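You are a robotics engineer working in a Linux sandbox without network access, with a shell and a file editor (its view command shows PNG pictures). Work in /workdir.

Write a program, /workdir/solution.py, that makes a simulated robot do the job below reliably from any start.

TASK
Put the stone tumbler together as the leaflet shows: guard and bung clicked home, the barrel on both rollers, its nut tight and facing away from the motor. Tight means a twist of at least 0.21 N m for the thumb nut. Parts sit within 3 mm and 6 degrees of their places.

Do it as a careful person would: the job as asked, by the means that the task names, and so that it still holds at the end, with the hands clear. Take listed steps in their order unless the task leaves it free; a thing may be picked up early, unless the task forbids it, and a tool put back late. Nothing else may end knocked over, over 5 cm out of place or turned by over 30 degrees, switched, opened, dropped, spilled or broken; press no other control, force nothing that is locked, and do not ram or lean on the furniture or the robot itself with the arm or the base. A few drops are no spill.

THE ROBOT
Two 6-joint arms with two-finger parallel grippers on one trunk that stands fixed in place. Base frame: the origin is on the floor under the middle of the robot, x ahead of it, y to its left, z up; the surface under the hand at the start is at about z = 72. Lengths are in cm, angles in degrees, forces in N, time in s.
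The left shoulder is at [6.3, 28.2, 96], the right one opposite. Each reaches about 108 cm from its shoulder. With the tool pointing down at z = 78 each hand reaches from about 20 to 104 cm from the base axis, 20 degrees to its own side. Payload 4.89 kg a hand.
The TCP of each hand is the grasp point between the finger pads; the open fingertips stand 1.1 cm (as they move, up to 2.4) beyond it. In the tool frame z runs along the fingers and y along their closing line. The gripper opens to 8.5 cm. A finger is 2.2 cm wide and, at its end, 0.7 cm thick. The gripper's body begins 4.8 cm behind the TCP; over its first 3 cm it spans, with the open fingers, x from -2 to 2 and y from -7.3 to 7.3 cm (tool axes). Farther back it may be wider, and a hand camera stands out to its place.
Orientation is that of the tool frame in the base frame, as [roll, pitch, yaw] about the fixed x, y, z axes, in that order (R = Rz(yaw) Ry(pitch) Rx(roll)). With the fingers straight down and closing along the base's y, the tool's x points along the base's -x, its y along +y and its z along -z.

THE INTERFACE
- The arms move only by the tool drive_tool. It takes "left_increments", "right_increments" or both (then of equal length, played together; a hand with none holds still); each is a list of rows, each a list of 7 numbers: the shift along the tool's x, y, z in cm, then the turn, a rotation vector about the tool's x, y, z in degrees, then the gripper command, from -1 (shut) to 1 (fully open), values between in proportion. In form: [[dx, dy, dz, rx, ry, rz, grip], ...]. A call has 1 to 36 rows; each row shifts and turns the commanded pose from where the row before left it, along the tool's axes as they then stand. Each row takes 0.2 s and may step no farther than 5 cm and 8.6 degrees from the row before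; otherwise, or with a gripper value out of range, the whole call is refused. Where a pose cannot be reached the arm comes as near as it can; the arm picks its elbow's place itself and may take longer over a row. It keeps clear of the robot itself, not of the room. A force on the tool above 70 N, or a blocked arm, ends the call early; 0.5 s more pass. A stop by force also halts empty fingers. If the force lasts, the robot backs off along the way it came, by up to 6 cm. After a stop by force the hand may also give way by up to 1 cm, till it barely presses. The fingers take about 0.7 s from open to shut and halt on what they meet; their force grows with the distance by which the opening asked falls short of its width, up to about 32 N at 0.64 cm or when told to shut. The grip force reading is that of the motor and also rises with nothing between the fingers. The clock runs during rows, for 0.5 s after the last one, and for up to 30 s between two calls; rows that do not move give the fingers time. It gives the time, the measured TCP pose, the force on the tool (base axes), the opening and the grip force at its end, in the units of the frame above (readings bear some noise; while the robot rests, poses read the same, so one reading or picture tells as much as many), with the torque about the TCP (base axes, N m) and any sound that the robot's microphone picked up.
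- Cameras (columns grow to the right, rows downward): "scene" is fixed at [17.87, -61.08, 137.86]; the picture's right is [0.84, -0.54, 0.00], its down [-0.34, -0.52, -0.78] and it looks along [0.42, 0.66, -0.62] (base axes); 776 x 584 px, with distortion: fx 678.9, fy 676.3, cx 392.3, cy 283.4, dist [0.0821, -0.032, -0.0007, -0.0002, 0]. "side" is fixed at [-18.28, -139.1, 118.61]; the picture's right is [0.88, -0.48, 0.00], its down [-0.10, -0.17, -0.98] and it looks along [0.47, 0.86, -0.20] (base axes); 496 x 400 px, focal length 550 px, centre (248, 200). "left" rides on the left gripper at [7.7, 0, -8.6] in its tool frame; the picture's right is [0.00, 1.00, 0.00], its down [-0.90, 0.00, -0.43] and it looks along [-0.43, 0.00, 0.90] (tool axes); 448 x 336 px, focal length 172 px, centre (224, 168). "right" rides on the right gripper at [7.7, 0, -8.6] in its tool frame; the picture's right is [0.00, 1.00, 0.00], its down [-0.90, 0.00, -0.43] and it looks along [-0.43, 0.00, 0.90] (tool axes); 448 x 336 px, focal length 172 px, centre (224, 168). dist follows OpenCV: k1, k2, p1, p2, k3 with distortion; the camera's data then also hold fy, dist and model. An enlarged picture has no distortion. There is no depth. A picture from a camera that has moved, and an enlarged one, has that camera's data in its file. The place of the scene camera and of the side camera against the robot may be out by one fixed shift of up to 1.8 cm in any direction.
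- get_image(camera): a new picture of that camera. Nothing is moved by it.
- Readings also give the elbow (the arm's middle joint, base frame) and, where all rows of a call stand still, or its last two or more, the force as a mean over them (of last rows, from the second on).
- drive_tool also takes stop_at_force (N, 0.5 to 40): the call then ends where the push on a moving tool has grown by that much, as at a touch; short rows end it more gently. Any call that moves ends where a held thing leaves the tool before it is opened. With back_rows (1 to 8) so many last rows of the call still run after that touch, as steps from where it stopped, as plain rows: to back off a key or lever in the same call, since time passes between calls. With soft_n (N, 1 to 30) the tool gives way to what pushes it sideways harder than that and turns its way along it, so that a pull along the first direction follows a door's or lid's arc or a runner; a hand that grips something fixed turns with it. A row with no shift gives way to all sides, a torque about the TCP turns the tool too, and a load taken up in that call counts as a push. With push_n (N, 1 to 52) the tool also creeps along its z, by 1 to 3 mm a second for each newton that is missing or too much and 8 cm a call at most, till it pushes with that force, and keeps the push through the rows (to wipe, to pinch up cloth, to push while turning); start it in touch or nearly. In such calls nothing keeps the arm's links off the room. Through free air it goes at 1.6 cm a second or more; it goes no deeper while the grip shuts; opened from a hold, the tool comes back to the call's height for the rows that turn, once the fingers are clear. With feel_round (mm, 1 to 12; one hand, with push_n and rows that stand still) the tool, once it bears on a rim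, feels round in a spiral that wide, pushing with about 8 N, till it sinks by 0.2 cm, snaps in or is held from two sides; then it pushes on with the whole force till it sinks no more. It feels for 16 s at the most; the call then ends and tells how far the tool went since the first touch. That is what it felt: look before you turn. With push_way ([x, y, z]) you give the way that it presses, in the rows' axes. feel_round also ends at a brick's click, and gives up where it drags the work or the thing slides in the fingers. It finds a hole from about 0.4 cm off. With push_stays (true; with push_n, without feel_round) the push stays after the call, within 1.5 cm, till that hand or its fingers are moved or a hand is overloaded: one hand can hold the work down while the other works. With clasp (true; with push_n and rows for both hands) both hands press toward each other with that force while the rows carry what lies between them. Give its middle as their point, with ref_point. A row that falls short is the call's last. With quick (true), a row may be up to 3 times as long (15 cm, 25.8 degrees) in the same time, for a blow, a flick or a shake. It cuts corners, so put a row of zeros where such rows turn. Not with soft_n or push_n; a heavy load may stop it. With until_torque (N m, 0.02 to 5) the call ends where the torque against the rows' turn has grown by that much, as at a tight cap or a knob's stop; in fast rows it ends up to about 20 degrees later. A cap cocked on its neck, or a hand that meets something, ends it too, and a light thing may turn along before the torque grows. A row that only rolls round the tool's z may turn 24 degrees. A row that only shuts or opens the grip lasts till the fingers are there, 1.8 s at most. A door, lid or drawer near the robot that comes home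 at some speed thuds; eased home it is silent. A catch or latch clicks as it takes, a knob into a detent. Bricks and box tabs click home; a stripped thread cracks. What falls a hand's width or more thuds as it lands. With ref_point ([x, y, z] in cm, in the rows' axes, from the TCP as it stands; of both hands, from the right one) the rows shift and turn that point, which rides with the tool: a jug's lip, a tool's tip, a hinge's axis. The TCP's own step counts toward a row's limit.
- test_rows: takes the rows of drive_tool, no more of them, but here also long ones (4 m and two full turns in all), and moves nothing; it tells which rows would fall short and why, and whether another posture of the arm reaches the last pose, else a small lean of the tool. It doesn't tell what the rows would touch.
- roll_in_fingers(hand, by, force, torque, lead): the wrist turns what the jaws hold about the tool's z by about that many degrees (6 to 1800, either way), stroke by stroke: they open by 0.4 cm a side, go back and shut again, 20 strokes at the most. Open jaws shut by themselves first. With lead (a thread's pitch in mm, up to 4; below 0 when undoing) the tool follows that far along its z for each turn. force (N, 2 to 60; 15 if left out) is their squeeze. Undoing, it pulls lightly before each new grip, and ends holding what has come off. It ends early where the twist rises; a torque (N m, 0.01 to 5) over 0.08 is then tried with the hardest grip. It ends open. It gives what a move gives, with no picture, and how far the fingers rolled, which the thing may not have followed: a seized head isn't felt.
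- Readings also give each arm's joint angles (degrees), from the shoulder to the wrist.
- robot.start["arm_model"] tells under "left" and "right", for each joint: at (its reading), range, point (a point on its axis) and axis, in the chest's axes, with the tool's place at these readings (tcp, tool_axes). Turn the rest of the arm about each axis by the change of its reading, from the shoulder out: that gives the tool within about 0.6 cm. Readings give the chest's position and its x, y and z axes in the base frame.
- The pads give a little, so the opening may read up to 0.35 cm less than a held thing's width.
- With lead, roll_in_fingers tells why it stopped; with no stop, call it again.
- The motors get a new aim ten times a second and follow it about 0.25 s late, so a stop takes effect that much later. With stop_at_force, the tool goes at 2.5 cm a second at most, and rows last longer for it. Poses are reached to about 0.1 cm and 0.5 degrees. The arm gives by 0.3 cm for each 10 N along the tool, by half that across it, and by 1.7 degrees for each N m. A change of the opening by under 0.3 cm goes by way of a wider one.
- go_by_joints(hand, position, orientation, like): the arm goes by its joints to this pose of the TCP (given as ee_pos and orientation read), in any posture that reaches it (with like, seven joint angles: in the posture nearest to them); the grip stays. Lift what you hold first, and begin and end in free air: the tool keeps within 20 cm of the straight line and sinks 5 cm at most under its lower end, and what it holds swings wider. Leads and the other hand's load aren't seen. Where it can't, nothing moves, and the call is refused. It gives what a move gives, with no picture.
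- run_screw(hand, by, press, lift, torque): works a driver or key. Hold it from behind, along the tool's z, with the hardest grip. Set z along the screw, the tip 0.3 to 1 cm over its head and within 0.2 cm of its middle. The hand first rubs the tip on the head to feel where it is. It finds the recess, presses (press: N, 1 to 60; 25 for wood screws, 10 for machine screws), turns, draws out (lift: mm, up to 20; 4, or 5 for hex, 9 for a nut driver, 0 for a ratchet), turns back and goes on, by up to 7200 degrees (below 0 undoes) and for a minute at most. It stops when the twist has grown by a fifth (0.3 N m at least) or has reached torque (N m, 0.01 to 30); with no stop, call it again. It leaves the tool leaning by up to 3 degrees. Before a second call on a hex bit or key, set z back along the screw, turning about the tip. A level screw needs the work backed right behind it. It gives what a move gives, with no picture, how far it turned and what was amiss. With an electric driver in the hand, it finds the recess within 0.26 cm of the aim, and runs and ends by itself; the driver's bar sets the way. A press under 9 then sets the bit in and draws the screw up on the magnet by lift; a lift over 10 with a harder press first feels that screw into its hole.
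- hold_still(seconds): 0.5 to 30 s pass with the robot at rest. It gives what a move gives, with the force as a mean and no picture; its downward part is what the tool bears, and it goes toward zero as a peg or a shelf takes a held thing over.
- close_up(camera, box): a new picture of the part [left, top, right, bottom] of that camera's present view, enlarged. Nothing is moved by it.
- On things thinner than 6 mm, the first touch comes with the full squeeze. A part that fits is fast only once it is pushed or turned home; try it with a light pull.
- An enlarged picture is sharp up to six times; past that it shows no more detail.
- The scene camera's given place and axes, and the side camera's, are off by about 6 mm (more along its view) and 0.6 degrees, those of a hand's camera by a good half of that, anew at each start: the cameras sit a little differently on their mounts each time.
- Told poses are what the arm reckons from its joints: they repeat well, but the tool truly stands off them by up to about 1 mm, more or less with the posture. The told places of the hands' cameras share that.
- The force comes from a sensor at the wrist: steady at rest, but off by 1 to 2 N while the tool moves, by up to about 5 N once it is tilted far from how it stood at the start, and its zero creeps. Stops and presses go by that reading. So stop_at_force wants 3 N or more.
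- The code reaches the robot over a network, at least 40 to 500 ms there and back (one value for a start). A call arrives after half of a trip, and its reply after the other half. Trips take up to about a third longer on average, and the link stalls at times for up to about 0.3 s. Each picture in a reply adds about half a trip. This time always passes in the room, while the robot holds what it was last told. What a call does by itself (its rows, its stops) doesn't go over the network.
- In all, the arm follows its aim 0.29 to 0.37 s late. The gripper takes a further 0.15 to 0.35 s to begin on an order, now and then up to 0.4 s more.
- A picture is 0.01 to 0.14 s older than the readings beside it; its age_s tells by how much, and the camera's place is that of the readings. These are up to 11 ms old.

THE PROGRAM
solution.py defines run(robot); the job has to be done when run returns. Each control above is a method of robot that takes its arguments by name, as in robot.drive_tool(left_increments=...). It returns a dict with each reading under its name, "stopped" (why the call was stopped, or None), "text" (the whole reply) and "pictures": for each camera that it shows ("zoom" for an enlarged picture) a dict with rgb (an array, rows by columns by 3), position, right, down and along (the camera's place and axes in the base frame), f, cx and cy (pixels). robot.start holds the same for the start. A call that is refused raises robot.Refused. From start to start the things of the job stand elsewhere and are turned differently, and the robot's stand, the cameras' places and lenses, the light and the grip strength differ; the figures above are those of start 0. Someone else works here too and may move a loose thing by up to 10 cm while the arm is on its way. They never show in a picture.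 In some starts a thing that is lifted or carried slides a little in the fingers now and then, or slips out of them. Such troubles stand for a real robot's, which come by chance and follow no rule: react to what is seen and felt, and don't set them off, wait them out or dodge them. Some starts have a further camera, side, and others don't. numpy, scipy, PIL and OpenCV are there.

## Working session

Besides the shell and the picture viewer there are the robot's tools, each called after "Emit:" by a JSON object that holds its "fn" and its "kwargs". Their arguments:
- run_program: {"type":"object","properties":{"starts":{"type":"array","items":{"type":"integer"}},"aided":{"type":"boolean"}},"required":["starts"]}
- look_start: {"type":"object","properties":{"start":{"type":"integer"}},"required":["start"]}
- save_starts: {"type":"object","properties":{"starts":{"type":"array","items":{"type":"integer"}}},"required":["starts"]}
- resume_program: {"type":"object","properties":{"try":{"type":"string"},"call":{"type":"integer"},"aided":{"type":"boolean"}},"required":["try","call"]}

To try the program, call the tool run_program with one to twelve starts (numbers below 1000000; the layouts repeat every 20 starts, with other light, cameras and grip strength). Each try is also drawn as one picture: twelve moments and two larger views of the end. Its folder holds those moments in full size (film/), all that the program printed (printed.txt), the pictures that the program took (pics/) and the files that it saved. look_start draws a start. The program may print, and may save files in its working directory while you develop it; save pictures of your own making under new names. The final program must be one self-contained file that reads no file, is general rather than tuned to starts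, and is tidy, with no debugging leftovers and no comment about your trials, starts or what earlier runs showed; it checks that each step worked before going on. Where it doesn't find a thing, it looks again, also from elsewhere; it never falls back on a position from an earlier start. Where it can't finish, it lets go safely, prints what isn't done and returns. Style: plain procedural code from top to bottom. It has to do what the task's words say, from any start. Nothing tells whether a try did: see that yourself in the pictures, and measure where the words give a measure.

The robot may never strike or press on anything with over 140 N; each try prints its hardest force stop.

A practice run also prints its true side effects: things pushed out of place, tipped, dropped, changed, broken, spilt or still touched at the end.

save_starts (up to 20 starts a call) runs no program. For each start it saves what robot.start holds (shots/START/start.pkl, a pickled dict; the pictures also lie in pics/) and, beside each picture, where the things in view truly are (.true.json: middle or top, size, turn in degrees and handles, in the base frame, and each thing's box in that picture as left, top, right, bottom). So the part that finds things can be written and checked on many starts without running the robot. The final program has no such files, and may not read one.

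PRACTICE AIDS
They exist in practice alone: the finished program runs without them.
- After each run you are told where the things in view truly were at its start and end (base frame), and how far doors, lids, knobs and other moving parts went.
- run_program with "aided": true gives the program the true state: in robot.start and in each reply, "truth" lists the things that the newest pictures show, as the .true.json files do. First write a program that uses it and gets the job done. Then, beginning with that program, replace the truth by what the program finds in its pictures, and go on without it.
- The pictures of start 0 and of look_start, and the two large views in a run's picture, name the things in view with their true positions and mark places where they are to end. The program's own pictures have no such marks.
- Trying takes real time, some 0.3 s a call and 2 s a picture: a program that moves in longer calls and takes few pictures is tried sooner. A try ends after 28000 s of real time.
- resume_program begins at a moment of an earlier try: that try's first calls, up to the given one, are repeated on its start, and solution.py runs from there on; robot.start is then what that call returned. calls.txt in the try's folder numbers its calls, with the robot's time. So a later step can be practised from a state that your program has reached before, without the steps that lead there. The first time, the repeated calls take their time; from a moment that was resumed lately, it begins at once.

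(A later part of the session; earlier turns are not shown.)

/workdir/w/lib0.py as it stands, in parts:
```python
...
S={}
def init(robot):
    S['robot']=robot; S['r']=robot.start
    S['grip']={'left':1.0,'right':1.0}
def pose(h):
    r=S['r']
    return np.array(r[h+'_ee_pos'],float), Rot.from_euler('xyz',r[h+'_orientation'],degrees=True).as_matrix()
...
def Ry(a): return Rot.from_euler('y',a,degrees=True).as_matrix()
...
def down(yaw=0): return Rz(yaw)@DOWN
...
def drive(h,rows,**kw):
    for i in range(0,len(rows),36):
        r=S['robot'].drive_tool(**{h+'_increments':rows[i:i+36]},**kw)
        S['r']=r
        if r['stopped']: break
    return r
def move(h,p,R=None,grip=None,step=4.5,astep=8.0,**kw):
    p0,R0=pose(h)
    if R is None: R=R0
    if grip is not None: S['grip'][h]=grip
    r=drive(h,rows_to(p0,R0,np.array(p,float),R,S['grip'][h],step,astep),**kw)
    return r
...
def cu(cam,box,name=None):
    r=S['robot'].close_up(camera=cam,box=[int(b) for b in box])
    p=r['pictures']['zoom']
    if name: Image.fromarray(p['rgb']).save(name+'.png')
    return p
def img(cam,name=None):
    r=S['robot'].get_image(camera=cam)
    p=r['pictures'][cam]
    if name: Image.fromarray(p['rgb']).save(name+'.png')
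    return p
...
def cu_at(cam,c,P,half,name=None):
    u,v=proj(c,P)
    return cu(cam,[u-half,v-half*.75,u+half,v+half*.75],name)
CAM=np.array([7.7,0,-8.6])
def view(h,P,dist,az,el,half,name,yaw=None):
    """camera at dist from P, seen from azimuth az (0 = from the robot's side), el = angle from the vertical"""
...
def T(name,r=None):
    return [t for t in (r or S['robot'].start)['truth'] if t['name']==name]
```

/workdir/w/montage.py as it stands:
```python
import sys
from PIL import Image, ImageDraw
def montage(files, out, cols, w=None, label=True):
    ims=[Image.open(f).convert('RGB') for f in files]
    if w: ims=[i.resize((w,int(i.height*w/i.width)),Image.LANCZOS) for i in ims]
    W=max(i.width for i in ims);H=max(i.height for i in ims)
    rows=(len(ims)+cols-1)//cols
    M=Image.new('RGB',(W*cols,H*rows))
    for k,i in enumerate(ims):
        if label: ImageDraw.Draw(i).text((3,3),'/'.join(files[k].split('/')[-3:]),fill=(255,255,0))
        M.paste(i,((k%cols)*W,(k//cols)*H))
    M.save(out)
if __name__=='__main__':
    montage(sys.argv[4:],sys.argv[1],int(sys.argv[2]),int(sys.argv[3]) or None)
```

View /workdir/w/m1.png

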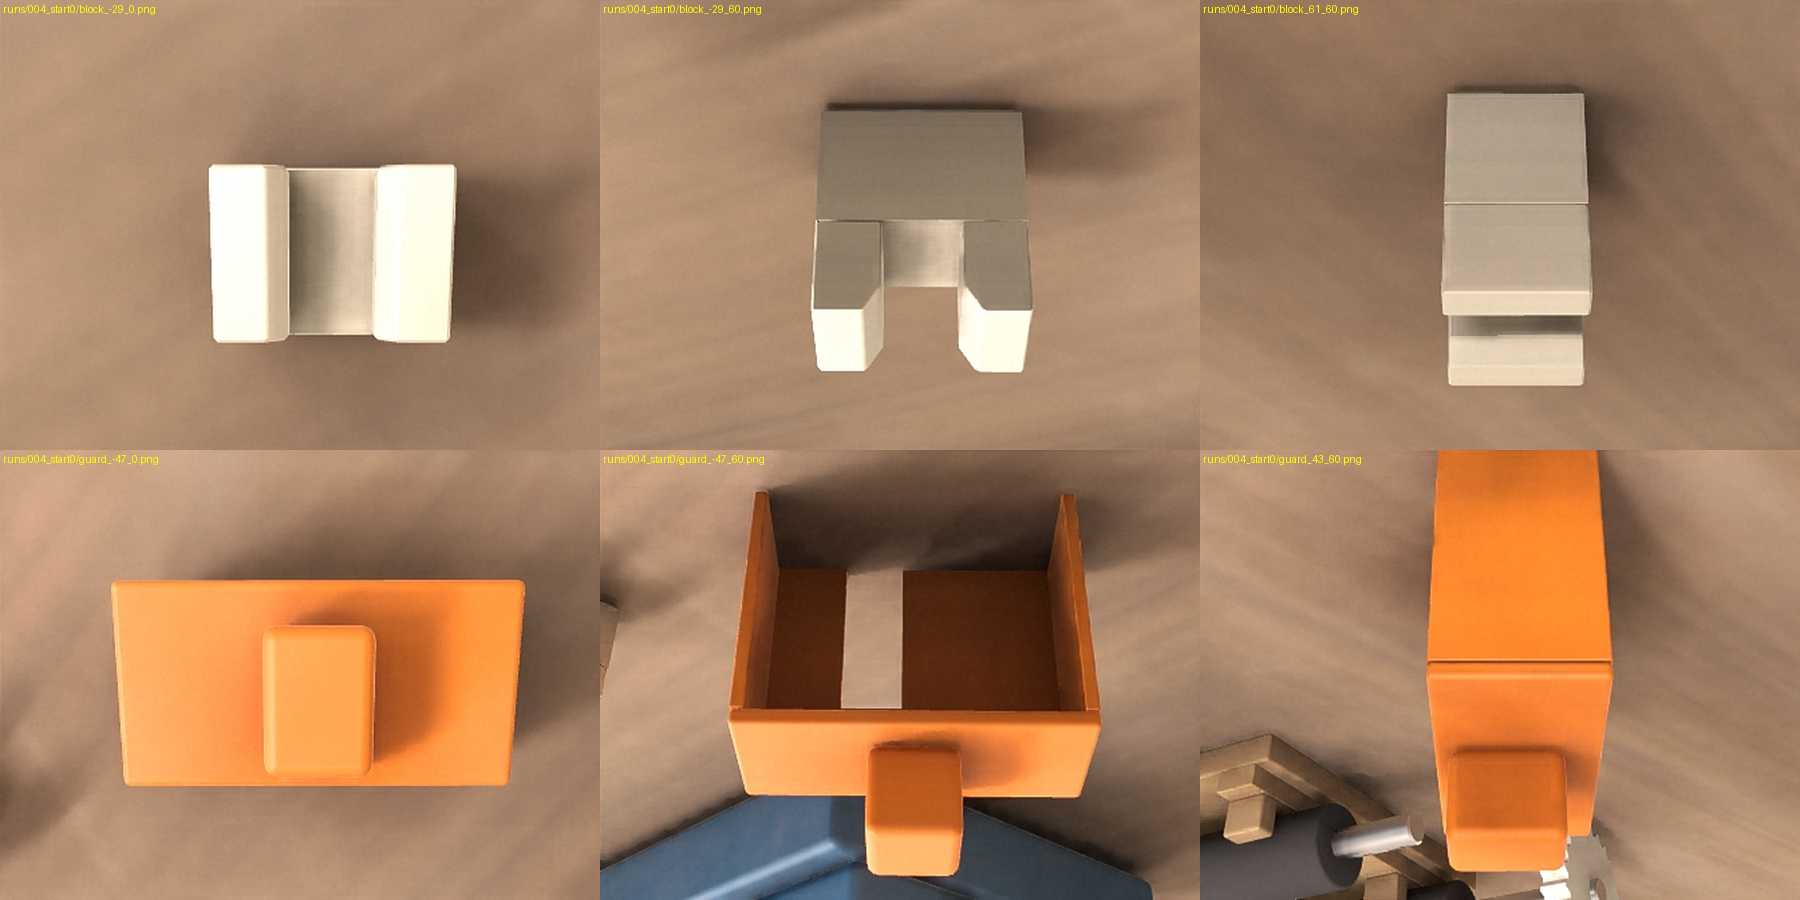

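View /workdir/w/m2.png

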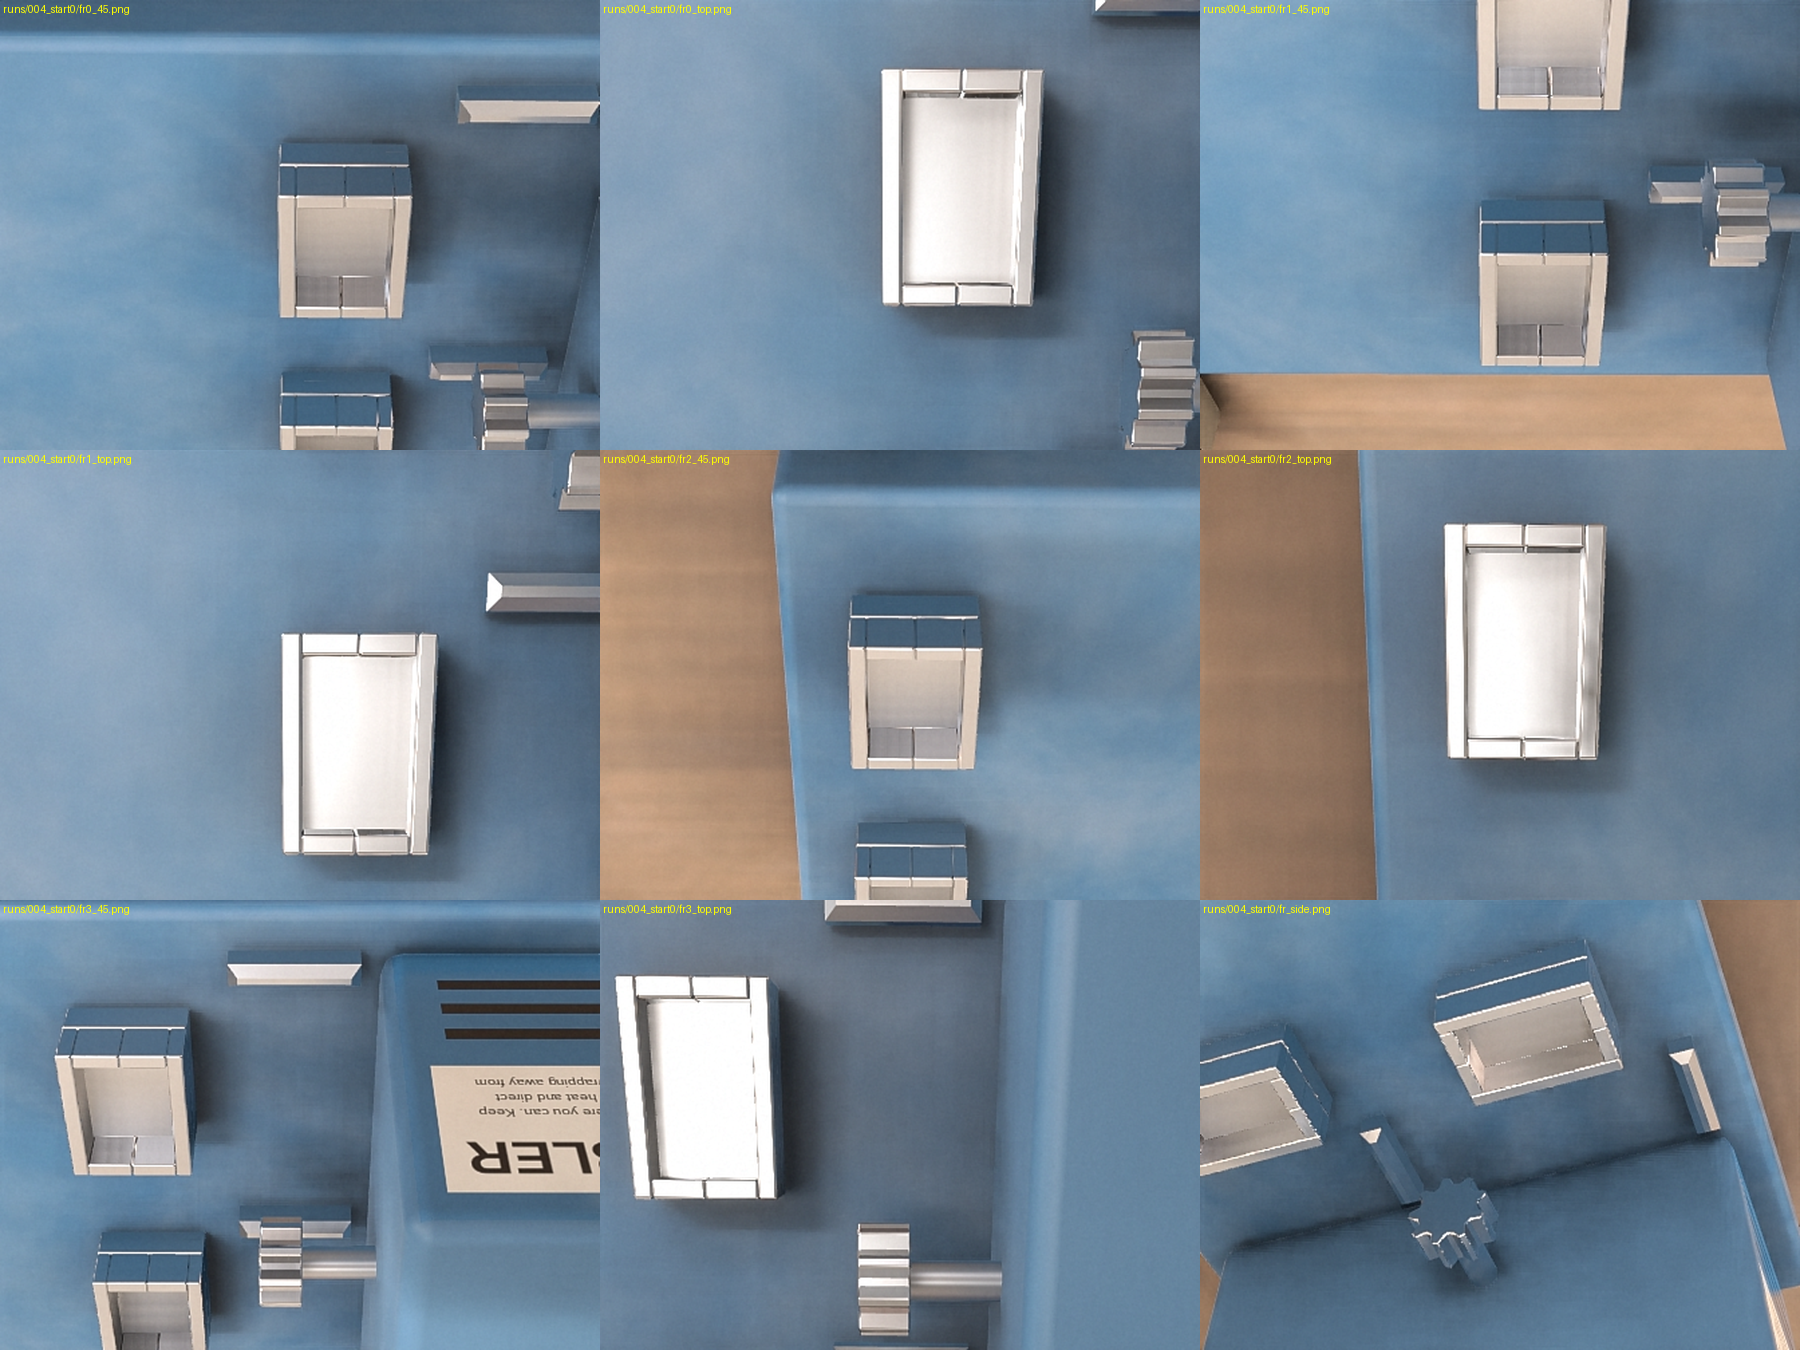

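```bash
cd /workdir && python3 - <<'EOF'
s=open('w/lib0.py').read()
s=s.replace("    return cu(cam,[u-half,v-half*.75,u+half,v+half*.75],name)","    u=np.clip(u,half,448-half);v=np.clip(v,half*.75,336-half*.75)\n    return cu(cam,[u-half,v-half*.75,u+half,v+half*.75],name)")
open('w/lib0.py','w').write(s)
EOF
cat > w/e1.py <<'EOF'
def run(robot):
    init(robot)
    h='left'
    move('right',[50,-35,105])
    view(h,[71.5,11.3,75],28,0,0,110,'fr_all')
    view(h,[77,38,74],25,72,0,90,'rol_top')
    view(h,[77,38,74],25,-18,0,90,'rol_top2')
    view(h,[77,38,74],25,-18,60,60,'rol_60')
    view(h,[74,32,74],20,-18,10,50,'rol_gear')
    move(h,[50,40,105],down())
    h='right'
    for n,d,hf in (('rubber bung',18,50),('barrel lid',18,50),('thumb nut',16,38),('tumbler barrel',25,55)):
        b=T(n)[0]
        for az,el in ((0,0),(0,40),(20,68)):
            view(h,b['centre'],d+(4 if el>50 else 0),az,el,hf,n.split()[1]+f'_{el}')
    move(h,[60,-10,100],down())
    p=[80,-1,92]
    move(h,p,Ry(-35)@down())
    c=img(h,'lf')
    cu(h,[160,60,290,160],'lf_a')
EOF
cat w/lib0.py w/e1.py > solution.py
```

```text
(no output)
```

Emit:
{"fn": "run_program", "kwargs": {"starts": [0], "aided": true}}

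```text
start 0: the program ran to its end; ended at 117 s after 91 calls; force stops 0; side effects: none; picture: runs/005_start0/film.png
truly, at the start (base frame, cm): bearing block middle [51.6, 6.8, 73.4], turned -29.0 degrees; bearing block middle [83.1, 5.1, 73.4], turned -167.0 degrees; bearing block middle [55.5, 26.2, 73.4], turned -95.0 degrees; bearing block middle [60.8, -1.7, 73.4], turned 141.0 degrees; geared roller middle [77.1, 41.2, 74.5], turned -108.0 degrees; plain roller middle [76.1, 34.7, 74.5], turned -108.0 degrees; tumbler barrel middle [79.0, -17.7, 77.0], turned -21.0 degrees; barrel lid middle [59.5, -23.5, 73.2], turned -67.0 degrees; gear guard middle [59.8, 33.3, 75.3], turned -47.0 degrees; rubber bung middle [61.1, -9.3, 73.7], turned 4.0 degrees; thumb nut middle [58.1, -36.2, 72.8], turned -14.0 degrees; tumbler frame middle [71.5, 11.3, 76.7], turned -90.0 degrees; roller cradle middle [77.2, 37.8, 73.2], turned -108.0 degrees
truly, at the end (base frame, cm): bearing block middle [51.6, 6.8, 73.4], turned -29.0 degrees; bearing block middle [83.1, 5.1, 73.4], turned -167.0 degrees; bearing block middle [55.5, 26.2, 73.4], turned -95.0 degrees; bearing block middle [60.8, -1.7, 73.4], turned 141.0 degrees; geared roller middle [77.1, 41.2, 74.5], turned -108.0 degrees; plain roller middle [76.1, 34.7, 74.5], turned -108.0 degrees; tumbler barrel middle [79.0, -17.7, 77.0], turned -21.0 degrees; barrel lid middle [59.5, -23.5, 73.2], turned -67.0 degrees; gear guard middle [59.8, 33.3, 75.3], turned -47.0 degrees; rubber bung middle [61.1, -9.3, 73.7], turned 4.0 degrees; thumb nut middle [58.1, -36.2, 72.8], turned -14.0 degrees; leaflet middle [97.9, 9.0, 85.3], turned -90.0 degrees; tumbler frame middle [71.5, 11.3,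 76.7], turned -90.0 degrees; roller cradle middle [77.2, 37.8, 73.2], turned -108.0 degrees
truly, parts that move: sample mailer left inner wall turns from 90 (shut) to 0 (open) degrees: 0 at the start, 0 to 0 on the way, 0 at the end; sample mailer left wall top turns from 90 (shut) to 0 (open) degrees: 0 at the start, 0 to 0 on the way, 0 at the end; sample mailer left lid wing turns from 90 (shut) to 0 (open) degrees: 0 at the start, 0 to 0 on the way, 0 at the end
```

```bash
cd /workdir && d=runs/005_start0 && python3 w/montage.py w/m1.png 3 600 $d/fr_all.png $d/rol*.png $d/lf_a.png;  python3 w/montage.py w/m2.png 3 500 $d/bung*.png $d/lid*.png $d/nut*.png $d/barrel*.png
```

```text
(no output)
```

View /workdir/w/m1.png

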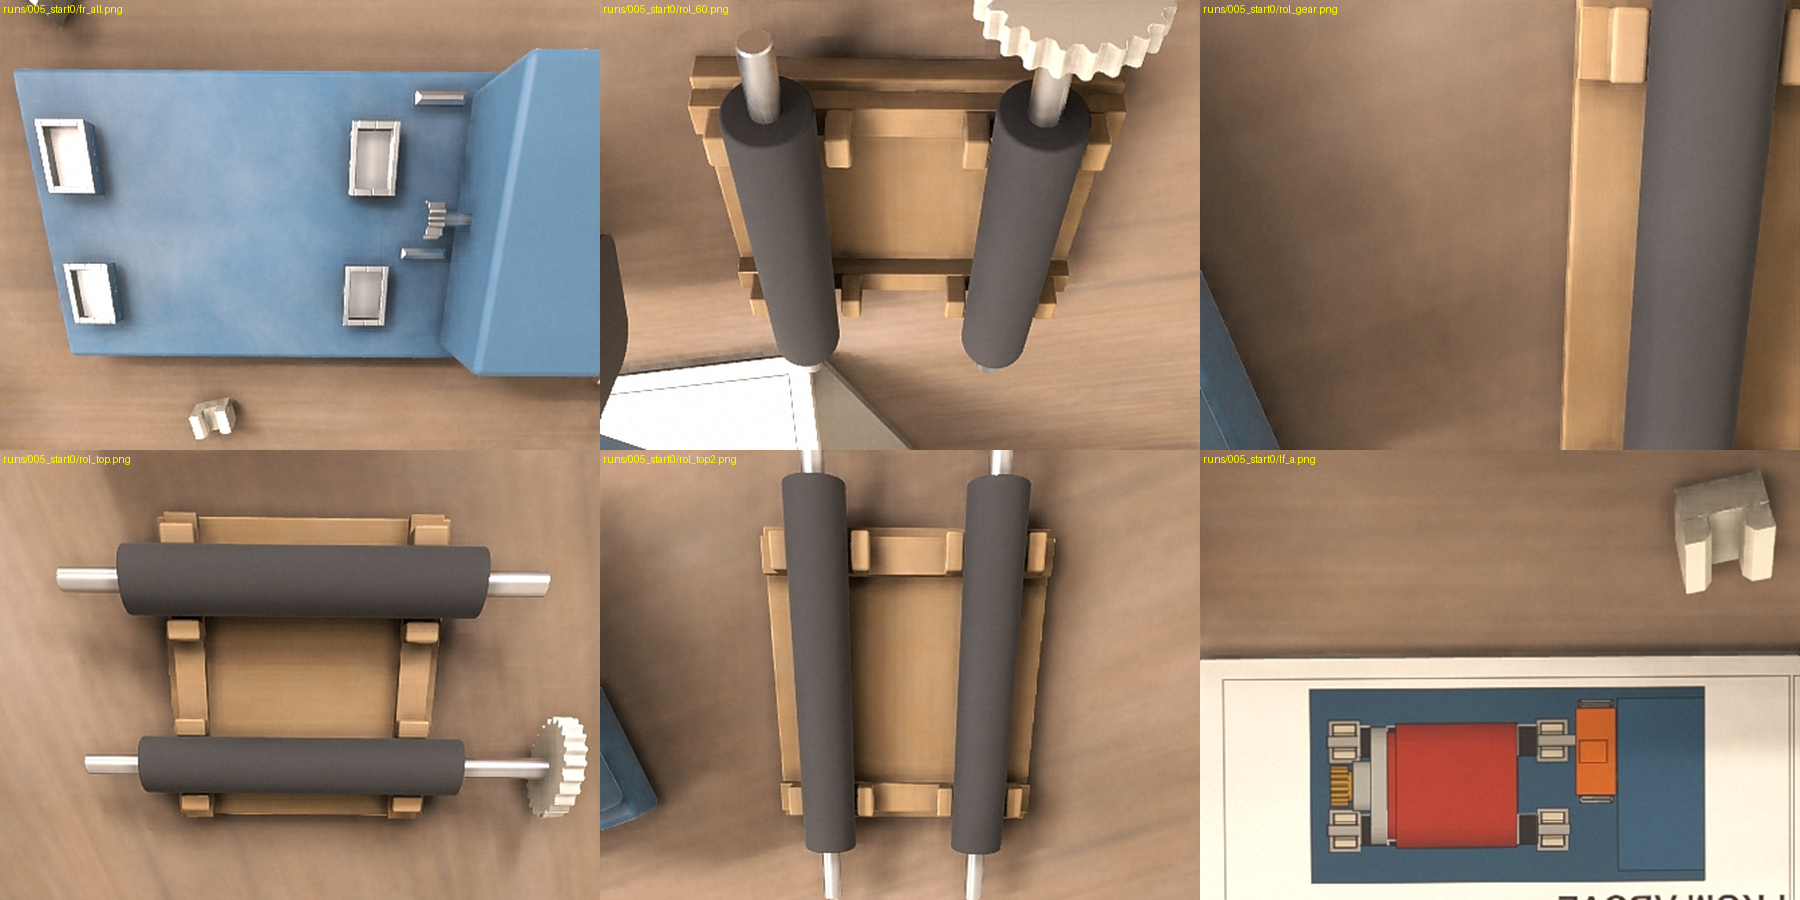

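View /workdir/w/m2.png

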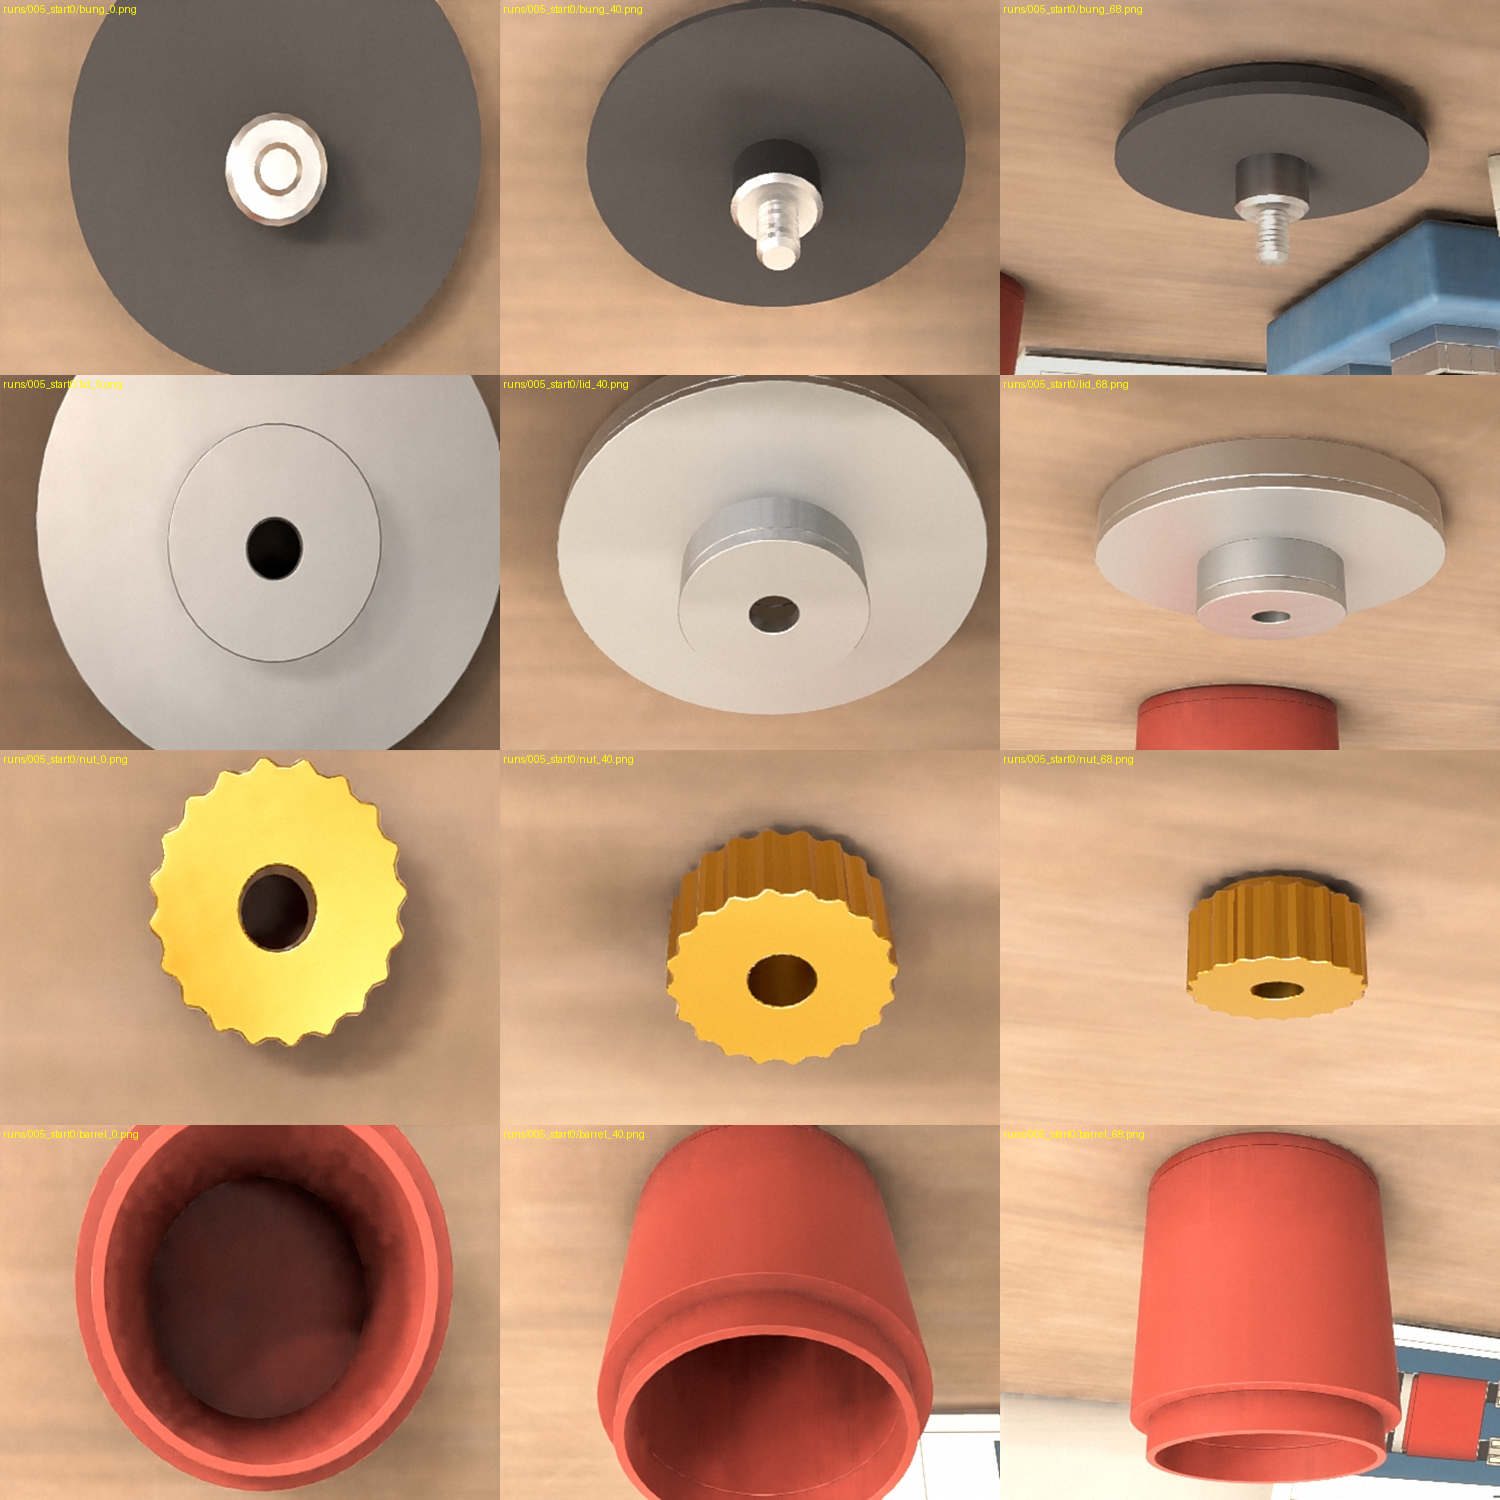

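```bash
cd /workdir && cat > w/e1.py <<'EOF'
def sj(h,tag):
    r=S['r']; p,R=pose(h)
    print(tag,'t',r['clock'],r[h+'_ee_pos'],'z',np.round(R[:,2],4),'x',np.round(R[:,0],3),'q',r[h+'_joint angles'],'F',r[h+'_contact_force'],r[h+'_moment'],r['stopped'])
def run(robot):
    init(robot)
    h='right'
    f=T('tumbler frame')[0]['centre']
    move('left',[45,45,105])
    H=np.array([[0,0,1.],[1,0,0],[0,1,0]]).T   # x up, z along +y
    P=np.array([f[0],f[1]-11.3,94])
    move(h,P+[0,-15,8],down(-90)); sj(h,'down')
    move(h,P+[0,-15,8],down(-90+0)); sj(h,'down')
    r=robot.go_by_joints(hand=h,position=list(map(float,P+[0,-15,0])),orientation=list(map(float,Rot.from_matrix(H).as_euler('xyz',degrees=True))),like=[-15,15,0,100,25,15,0])
    S['r']=r; print(r['text']); sj(h,'gbj')
    z=[0,0,0,0,0,0,1]
    drive(h,[z]*3); sj(h,'rest')
    for i in range(10):
        drive(h,[[0,0,.5,0,0,0,1]]*4+[z]); sj(h,f'fw{i}')
    for i in range(2):
        drive(h,[[0,0,-.5,0,0,0,1]]*5+[z]); sj(h,f'bk{i}')
    for v in ([0,0,0,0,0,8],[0,0,0,0,0,-8],[0,0,0,0,0,-8],[0,0,0,0,0,8],[.2,0,0,0,0,0],[-.2,0,0,0,0,0],[0,.2,0,0,0,0],[0,-.2,0,0,0,0],[0,0,0,.2,0,0],[0,0,0,-.2,0,0],[0,0,0,0,.1,0],[0,0,0,0,-.1,0],[0,0,0,0,-.1,0],[0,0,0,0,.1,0]):
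        drive(h,[v+[1]]*8+[z]); sj(h,str(v))
    img('scene','sc'); img('side','sd')
EOF
cat w/lib0.py w/e1.py > solution.py
```

```text
(no output)
```

Emit:
{"fn": "run_program", "kwargs": {"starts": [1], "aided": true}}

```text
start 1: the program ran to its end; ended at 65 s after 33 calls; force stops 0; side effects: none; picture: runs/006_start1/film.png
truly, at the start (base frame, cm): bearing block middle [37.6, 13.7, 73.4], turned 71.0 degrees; bearing block middle [60.5, -17.8, 73.4], turned 135.0 degrees; bearing block middle [31.1, 15.7, 73.4], turned -168.0 degrees; bearing block middle [28.0, -2.0, 73.4], turned -109.0 degrees; geared roller middle [59.3, 40.4, 74.5], turned -111.0 degrees; plain roller middle [58.1, 34.0, 74.5], turned -111.0 degrees; tumbler barrel middle [29.3, -21.6, 77.0], turned -172.0 degrees; barrel lid middle [53.4, -32.0, 73.2], turned -114.0 degrees; gear guard middle [69.4, 13.4, 75.3], turned -179.0 degrees; rubber bung middle [41.3, -22.8, 73.7], turned 87.0 degrees; thumb nut middle [57.1, -12.8, 72.8], turned 143.0 degrees; tumbler frame middle [56.5, 6.3, 76.7], turned -90.0 degrees; roller cradle middle [59.3, 37.1, 73.2], turned -111.0 degrees; leaflet middle [82.9, 4.0, 85.3], turned -90.0 degrees
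truly, at the end (base frame, cm): bearing block middle [37.6, 13.7, 73.4], turned 71.0 degrees; bearing block middle [60.5, -17.8, 73.4], turned 135.0 degrees; bearing block middle [31.1, 15.7, 73.4], turned -168.0 degrees; bearing block middle [28.0, -2.0, 73.4], turned -109.0 degrees; geared roller middle [59.3, 40.4, 74.5], turned -111.0 degrees; plain roller middle [58.1, 34.0, 74.5], turned -111.0 degrees; tumbler barrel middle [29.3, -21.6, 77.0], turned -172.0 degrees; barrel lid middle [53.4, -32.0, 73.2], turned -114.0 degrees; gear guard middle [69.4, 13.4, 75.3], turned -179.0 degrees; rubber bung middle [41.3, -22.8, 73.7], turned 87.0 degrees; thumb nut middle [57.1, -12.8, 72.8], turned 143.0 degrees; tumbler frame middle [56.5, 6.3, 76.7], turned -90.0 degrees; leaflet middle [82.9, 4.0, 85.3], turned -90.0 degrees; roller cradle middle [59.3, 37.1, 73.2], turned -111.0 degrees
.23, 0.04, 0.27] None
[0, 0, 0, 0, 0, -8] t 34.7 [56.47, -5.04, 94.04] z [-1.7e-03  1.0e+00  2.0e-04] x [-0.002 -0.     1.   ] q [-0.7, 32.6, 0.0, 102.5, 43.8, 0.8, -1.5] F [0.9, 3.6, 1.9] [-0.27, 0.04, 0.31] None
[0, 0, 0, 0, 0, -8] t 37.3 [56.43, -5.06, 94.04] z [-0.0063  0.9999 -0.0094] x [-0.9   -0.002  0.435] q [-0.7, 29.1, 0.0, 110.6, 75.7, 1.1, -38.2] F [0.9, 4.0, 2.6] [-0.35, 0.04, 0.3] None
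[0, 0, 0, 0, 0, 8] t 39.8 [56.43, -5.11, 94.07] z [-1.7e-03  1.0e+00 -4.0e-04] x [-0.002  0.     1.   ] q [-0.8, 31.9, 0.0, 103.7, 48.0, 0.9, 2.2] F [1.0, 3.7, 2.1] [-0.28, 0.04, 0.32] None
[0.2, 0, 0, 0, 0, 0] t 42.2 [56.4, -5.16, 95.66] z [-0.0018  1.      0.0023] x [-0.008 -0.002  1.   ] q [-0.9, 32.1, 0.0, 100.4, 35.3, 1.0, -7.7] F [0.8, 3.9, 2.0] [-0.29, 0.04, 0.28] None
[-0.2, 0, 0, 0, 0, 0] t 44.7 [56.4, -5.19, 94.07] z [-0.0018  1.      0.0024] x [-0.008 -0.002  1.   ] q [-0.9, 33.7, 0.0, 100.7, 36.7, 1.0, -8.2] F [0.9, 3.7, 2.8] [-0.38, 0.04, 0.29] None
[0, 0.2, 0, 0, 0, 0] t 47.1 [57.91, -5.21, 94.1] z [-0.0018  1.      0.0021] x [-0.008 -0.002  1.   ] q [-0.9, 34.9, 0.0, 98.3, 36.8, 1.0, -6.9] F [0.2, 3.6, 1.4] [-0.21, 0.04, 0.2] None
[0, -0.2, 0, 0, 0, 0] t 49.6 [56.35, -5.15, 94.07] z [-0.0018  1.      0.0023] x [-0.008 -0.002  1.   ] q [-0.9, 33.6, 0.0, 100.9, 37.0, 1.0, -7.9] F [0.4, 4.1, 1.4] [-0.18, 0.05, 0.22] None
[0, 0, 0, 0.2, 0, 0] t 52.0 [56.35, -5.15, 94.05] z [-0.0297  0.9995  0.0048] x [-0.007 -0.005  1.   ] q [-0.9, 34.0, 0.0, 100.2, 38.2, 2.5, -6.4] F [0.8, 4.1, 2.3] [-0.33, 0.03, 0.28] None
[0, 0, 0, -0.2, 0, 0] t 54.5 [56.33, -5.15, 94.06] z [-0.0105  0.9999  0.003 ] x [-0.006 -0.003  1.   ] q [-0.9, 33.7, 0.0, 100.7, 37.5, 1.5, -7.3] F [1.4, 3.1, 1.4] [-0.19, 0.04, 0.38] None
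[0, 0, 0, 0, 0.1, 0] t 56.9 [56.38, -5.19, 94.07] z [-0.0105  0.9999  0.0067] x [-0.005 -0.007  1.   ] q [-0.9, 35.4, 0.0, 98.3, 28.9, 1.5, -15.1] F [0.7, 2.7, 2.0] [-0.26, 0.05, 0.25] None
[0, 0, 0, 0, -0.1, 0] t 59.4 [56.4, -5.24, 94.06] z [-1.920e-02  9.998e-01  5.000e-04] x [-0.005 -0.001  1.   ] q [-0.9, 32.8, 0.0, 102.2, 44.1, 2.0, -1.1] F [1.4, 3.1, 1.6] [-0.2, 0.05, 0.35] None
[0, 0, 0, 0, -0.1, 0] t 61.8 [56.41, -5.23, 94.03] z [-0.0175  0.9998  0.0046] x [-0.005 -0.005  1.   ] q [-0.9, 34.2, 0.0, 100.0, 36.4, 1.9, -8.1] F [0.7, 3.5, 1.2] [-0.14, 0.04, 0.28] None
[0, 0, 0, 0, 0.1, 0] t 64.3 [56.39, -5.23, 94.08] z [-0.0175  0.9998  0.0077] x [-0.009 -0.008  1.   ] q [-0.9, 35.2, 0.0, 98.5, 31.0, 2.0, -13.3] F [0.6, 3.4, 1.6] [-0.23, 0.02, 0.28] None
```

```bash
cd /workdir && d=runs/006_start1; head -40 $d/printed.txt | cut -c1-200; python3 w/montage.py w/m1.png 2 700 $d/sc.png $d/sd.png
```

```text
down t 4.8 [56.4, -20.0, 102.05] z [ 0.0017  0.0035 -1.    ] x [-0.002  1.     0.003] q [9.4, 8.0, 0.0, 99.6, 107.7, 89.8, 99.2] F [0.1, 0.6, -0.2] [-0.09, 0.03, -0.02] None
down t 5.7 [56.58, -19.98, 101.94] z [-0.0035 -0.0052 -1.    ] x [ 0.005  1.    -0.005] q [9.6, 8.5, 0.0, 99.1, 107.4, 90.2, 99.9] F [-0.3, 0.6, 0.0] [-0.09, -0.06, -0.01] None
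<frozen runpy>:88: UserWarning: Gimbal lock detected. Setting third angle to zero since it is not possible to uniquely determine all angles.
clock: 8.4
left_ee_pos: [44.99, 44.97, 104.94]
left_orientation: [-180.0, 0.0, -180.0]
left_contact_force: [-0.3, -0.5, 0.2]
left_moment: [0.06, -0.02, 0.0]
left_grip_width: 8.53
left_finger_force: 0.0
left_joint angles: [-24.4, -16.0, 0.0, 117.3, 101.4, 90.0, -24.4]
left_elbow: [-4.4, 36.49, 136.89]
right_ee_pos: [56.53, -20.02, 93.96]
right_orientation: [-12.4, -89.9, -77.6]
right_contact_force: [0.2, 3.3, 2.1]
right_moment: [-0.3, 0.04, 0.2]
right_grip_width: 8.53
right_finger_force: 0.0
right_joint angles: [-17.9, 31.0, 0.0, 105.6, 46.3, 17.9, -0.3]
right_elbow: [27.07, -48.1, 132.4]
chest position: [0.01, 0.01, 96.01]
chest axes: [[1.0, -0.0001, 0.0], [0.0001, 1.0, 0.0], [0.0, 0.0, 1.0]]
gbj t 8.4 [56.53, -20.02, 93.96] z [0.     1.     0.0017] x [ 0.    -0.002  1.   ] q [-17.9, 31.0, 0.0, 105.6, 46.3, 17.9, -0.3] F [0.2, 3.3, 2.1] [-0.3, 0.04, 0.2] None
rest t 9.7 [56.53, -20.01, 93.97] z [ 0.0017  1.     -0.    ] x [-0.  0.  1.] q [-17.9, 30.9, 0.0, 105.7, 46.4, 17.8, -0.2] F [0.7, 3.7, 1.9] [-0.27, 0.03, 0.28] None
fw0 t 11.3 [56.49, -18.0, 93.97] z [ 0.0017  1.     -0.    ] x [0. 0. 1.] q [-15.6, 30.9, 0.0, 105.8, 46.4, 15.5, -0.2] F [0.5, 3.3, 2.0] [-0.28, 0.02, 0.25] None
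fw1 t 13.0 [56.54, -16.0, 93.97] z [0.0017 1.     0.    ] x [ 0. -0.  1.] q [-13.4, 31.0, 0.0, 105.7, 46.3, 13.3, -0.3] F [1.4, 3.7, 1.8] [-0.26, 0.03, 0.36] None
fw2 t 14.6 [56.48, -13.98, 93.98] z [0.0017 1.     0.    ] x [0. 0. 1.] q [-11.0, 31.0, 0.0, 105.6, 46.2, 10.9, -0.3] F [0.8, 2.6, 2.5] [-0.32, 0.02, 0.28] None
fw3 t 16.3 [56.46, -11.95, 93.99] z [0.0017 1.     0.    ] x [ 0. -0.  1.] q [-8.7, 31.2, 0.0, 105.2, 46.0, 8.6, -0.4] F [0.6, 2.9, 1.6] [-0.21, 0.03, 0.26] None
fw4 t 17.9 [56.49, -10.04, 94.01] z [ 0.0017  1.     -0.    ] x [-0.  0.  1.] q [-6.5, 31.5, 0.0, 104.7, 45.5, 6.4, -0.6] F [1.1, 3.6, 1.9] [-0.25, 0.05, 0.31] None
fw5 t 19.6 [56.54, -8.03, 94.0] z [0.0017 1.     0.    ] x [ 0. -0.  1.] q [-4.2, 31.9, 0.0, 103.9, 45.0, 4.1, -0.8] F [0.4, 3.0, 1.3] [-0.18, 0.03, 0.23] None
fw6 t 21.2 [56.51, -5.99, 93.97] z [0.0017 1.     0.    ] x [0. 0. 1.] q [-1.8, 32.4, 0.0, 102.9, 43.9, 1.7, -1.4] F [0.4, 3.0, 2.4] [-0.33, 0.03, 0.23] None
fw7 t 22.9 [56.47, -3.96, 94.0] z [0.0017 1.     0.    ] x [-0. -0.  1.] q [0.5, 32.8, 0.0, 102.2, 43.8, -0.6, -1.2] F [0.7, 3.0, 1.8] [-0.26, 0.05, 0.28] None
fw8 t 24.5 [56.5, -1.96, 93.98] z [0.0017 1.     0.    ] x [ 0. -0.  1.] q [2.7, 33.0, 0.0, 101.9, 46.2, -2.8, 1.3] F [0.2, 3.3, 2.1] [-0.29, 0.04, 0.18] None
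fw9 t 26.1 [56.52, -0.05, 94.02] z [0.0017 1.     0.    ] x [ 0. -0.  1.] q [4.9, 33.7, 0.0, 100.5, 45.1, -5.0, 0.9] F [1.1, 3.5, 2.2] [-0.3, 0.03, 0.32] None
bk0 t 28.0 [56.46, -2.52, 94.0] z [0.0017 1.     0.    ] x [-0. -0.  1.] q [2.1, 32.8, 0.0, 102.3, 46.4, -2.2, 1.3] F [0.6, 3.6, 1.8] [-0.26, 0.03, 0.23] None
bk1 t 29.8 [56.51, -5.01, 93.99] z [ 0.0035  1.     -0.    ] x [0. 0. 1.] q [-0.7, 32.2, 0.0, 103.4, 47.0, 0.6, 1.5] F [1.1, 3.7, 1.6] [-0.2, 0.04, 0.3] None
[0, 0, 0, 0, 0, 8] t 32.3 [56.52, -5.03, 94.02] z [0.0012 1.     0.0047] x [ 0.899 -0.003  0.438] q [-0.7, 36.8, 0.0, 96.4, 21.3, 0.7, 42.1] F [0.7, 3.4, 1.7] [-0.23, 0.04, 0.27] None
[0, 0, 0, 0, 0, -8] t 34.7 [56.47, -5.04, 94.04] z [-1.7e-03  1.0e+00  2.0e-04] x [-0.002 -0.     1.   ] q [-0.7, 32.6, 0.0, 102.5, 43.8, 0.8, -1.5] F [0.9, 3.6, 1.9] [-0.27, 0.04, 0.31] None
[0, 0, 0, 0, 0, -8] t 37.3 [56.43, -5.06, 94.04] z [-0.0063  0.9999 -0.0094] x [-0.9   -0.002  0.435] q [-0.7, 29.1, 0.0, 110.6, 75.7, 1.1, -38.2] F [0.9, 4.0, 2.6] [-0.35, 0.04, 0.3] None
[0, 0, 0, 0, 0, 8] t 39.8 [56.43, -5.11, 94.07] z [-1.7e-03  1.0e+00 -4.0e-04] x [-0.002  0.     1.   ] q [-0.8, 31.9, 0.0, 103.7, 48.0, 0.9, 2.2] F [1.0, 3.7, 2.1] [-0.28, 0.04, 0.32] None
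```

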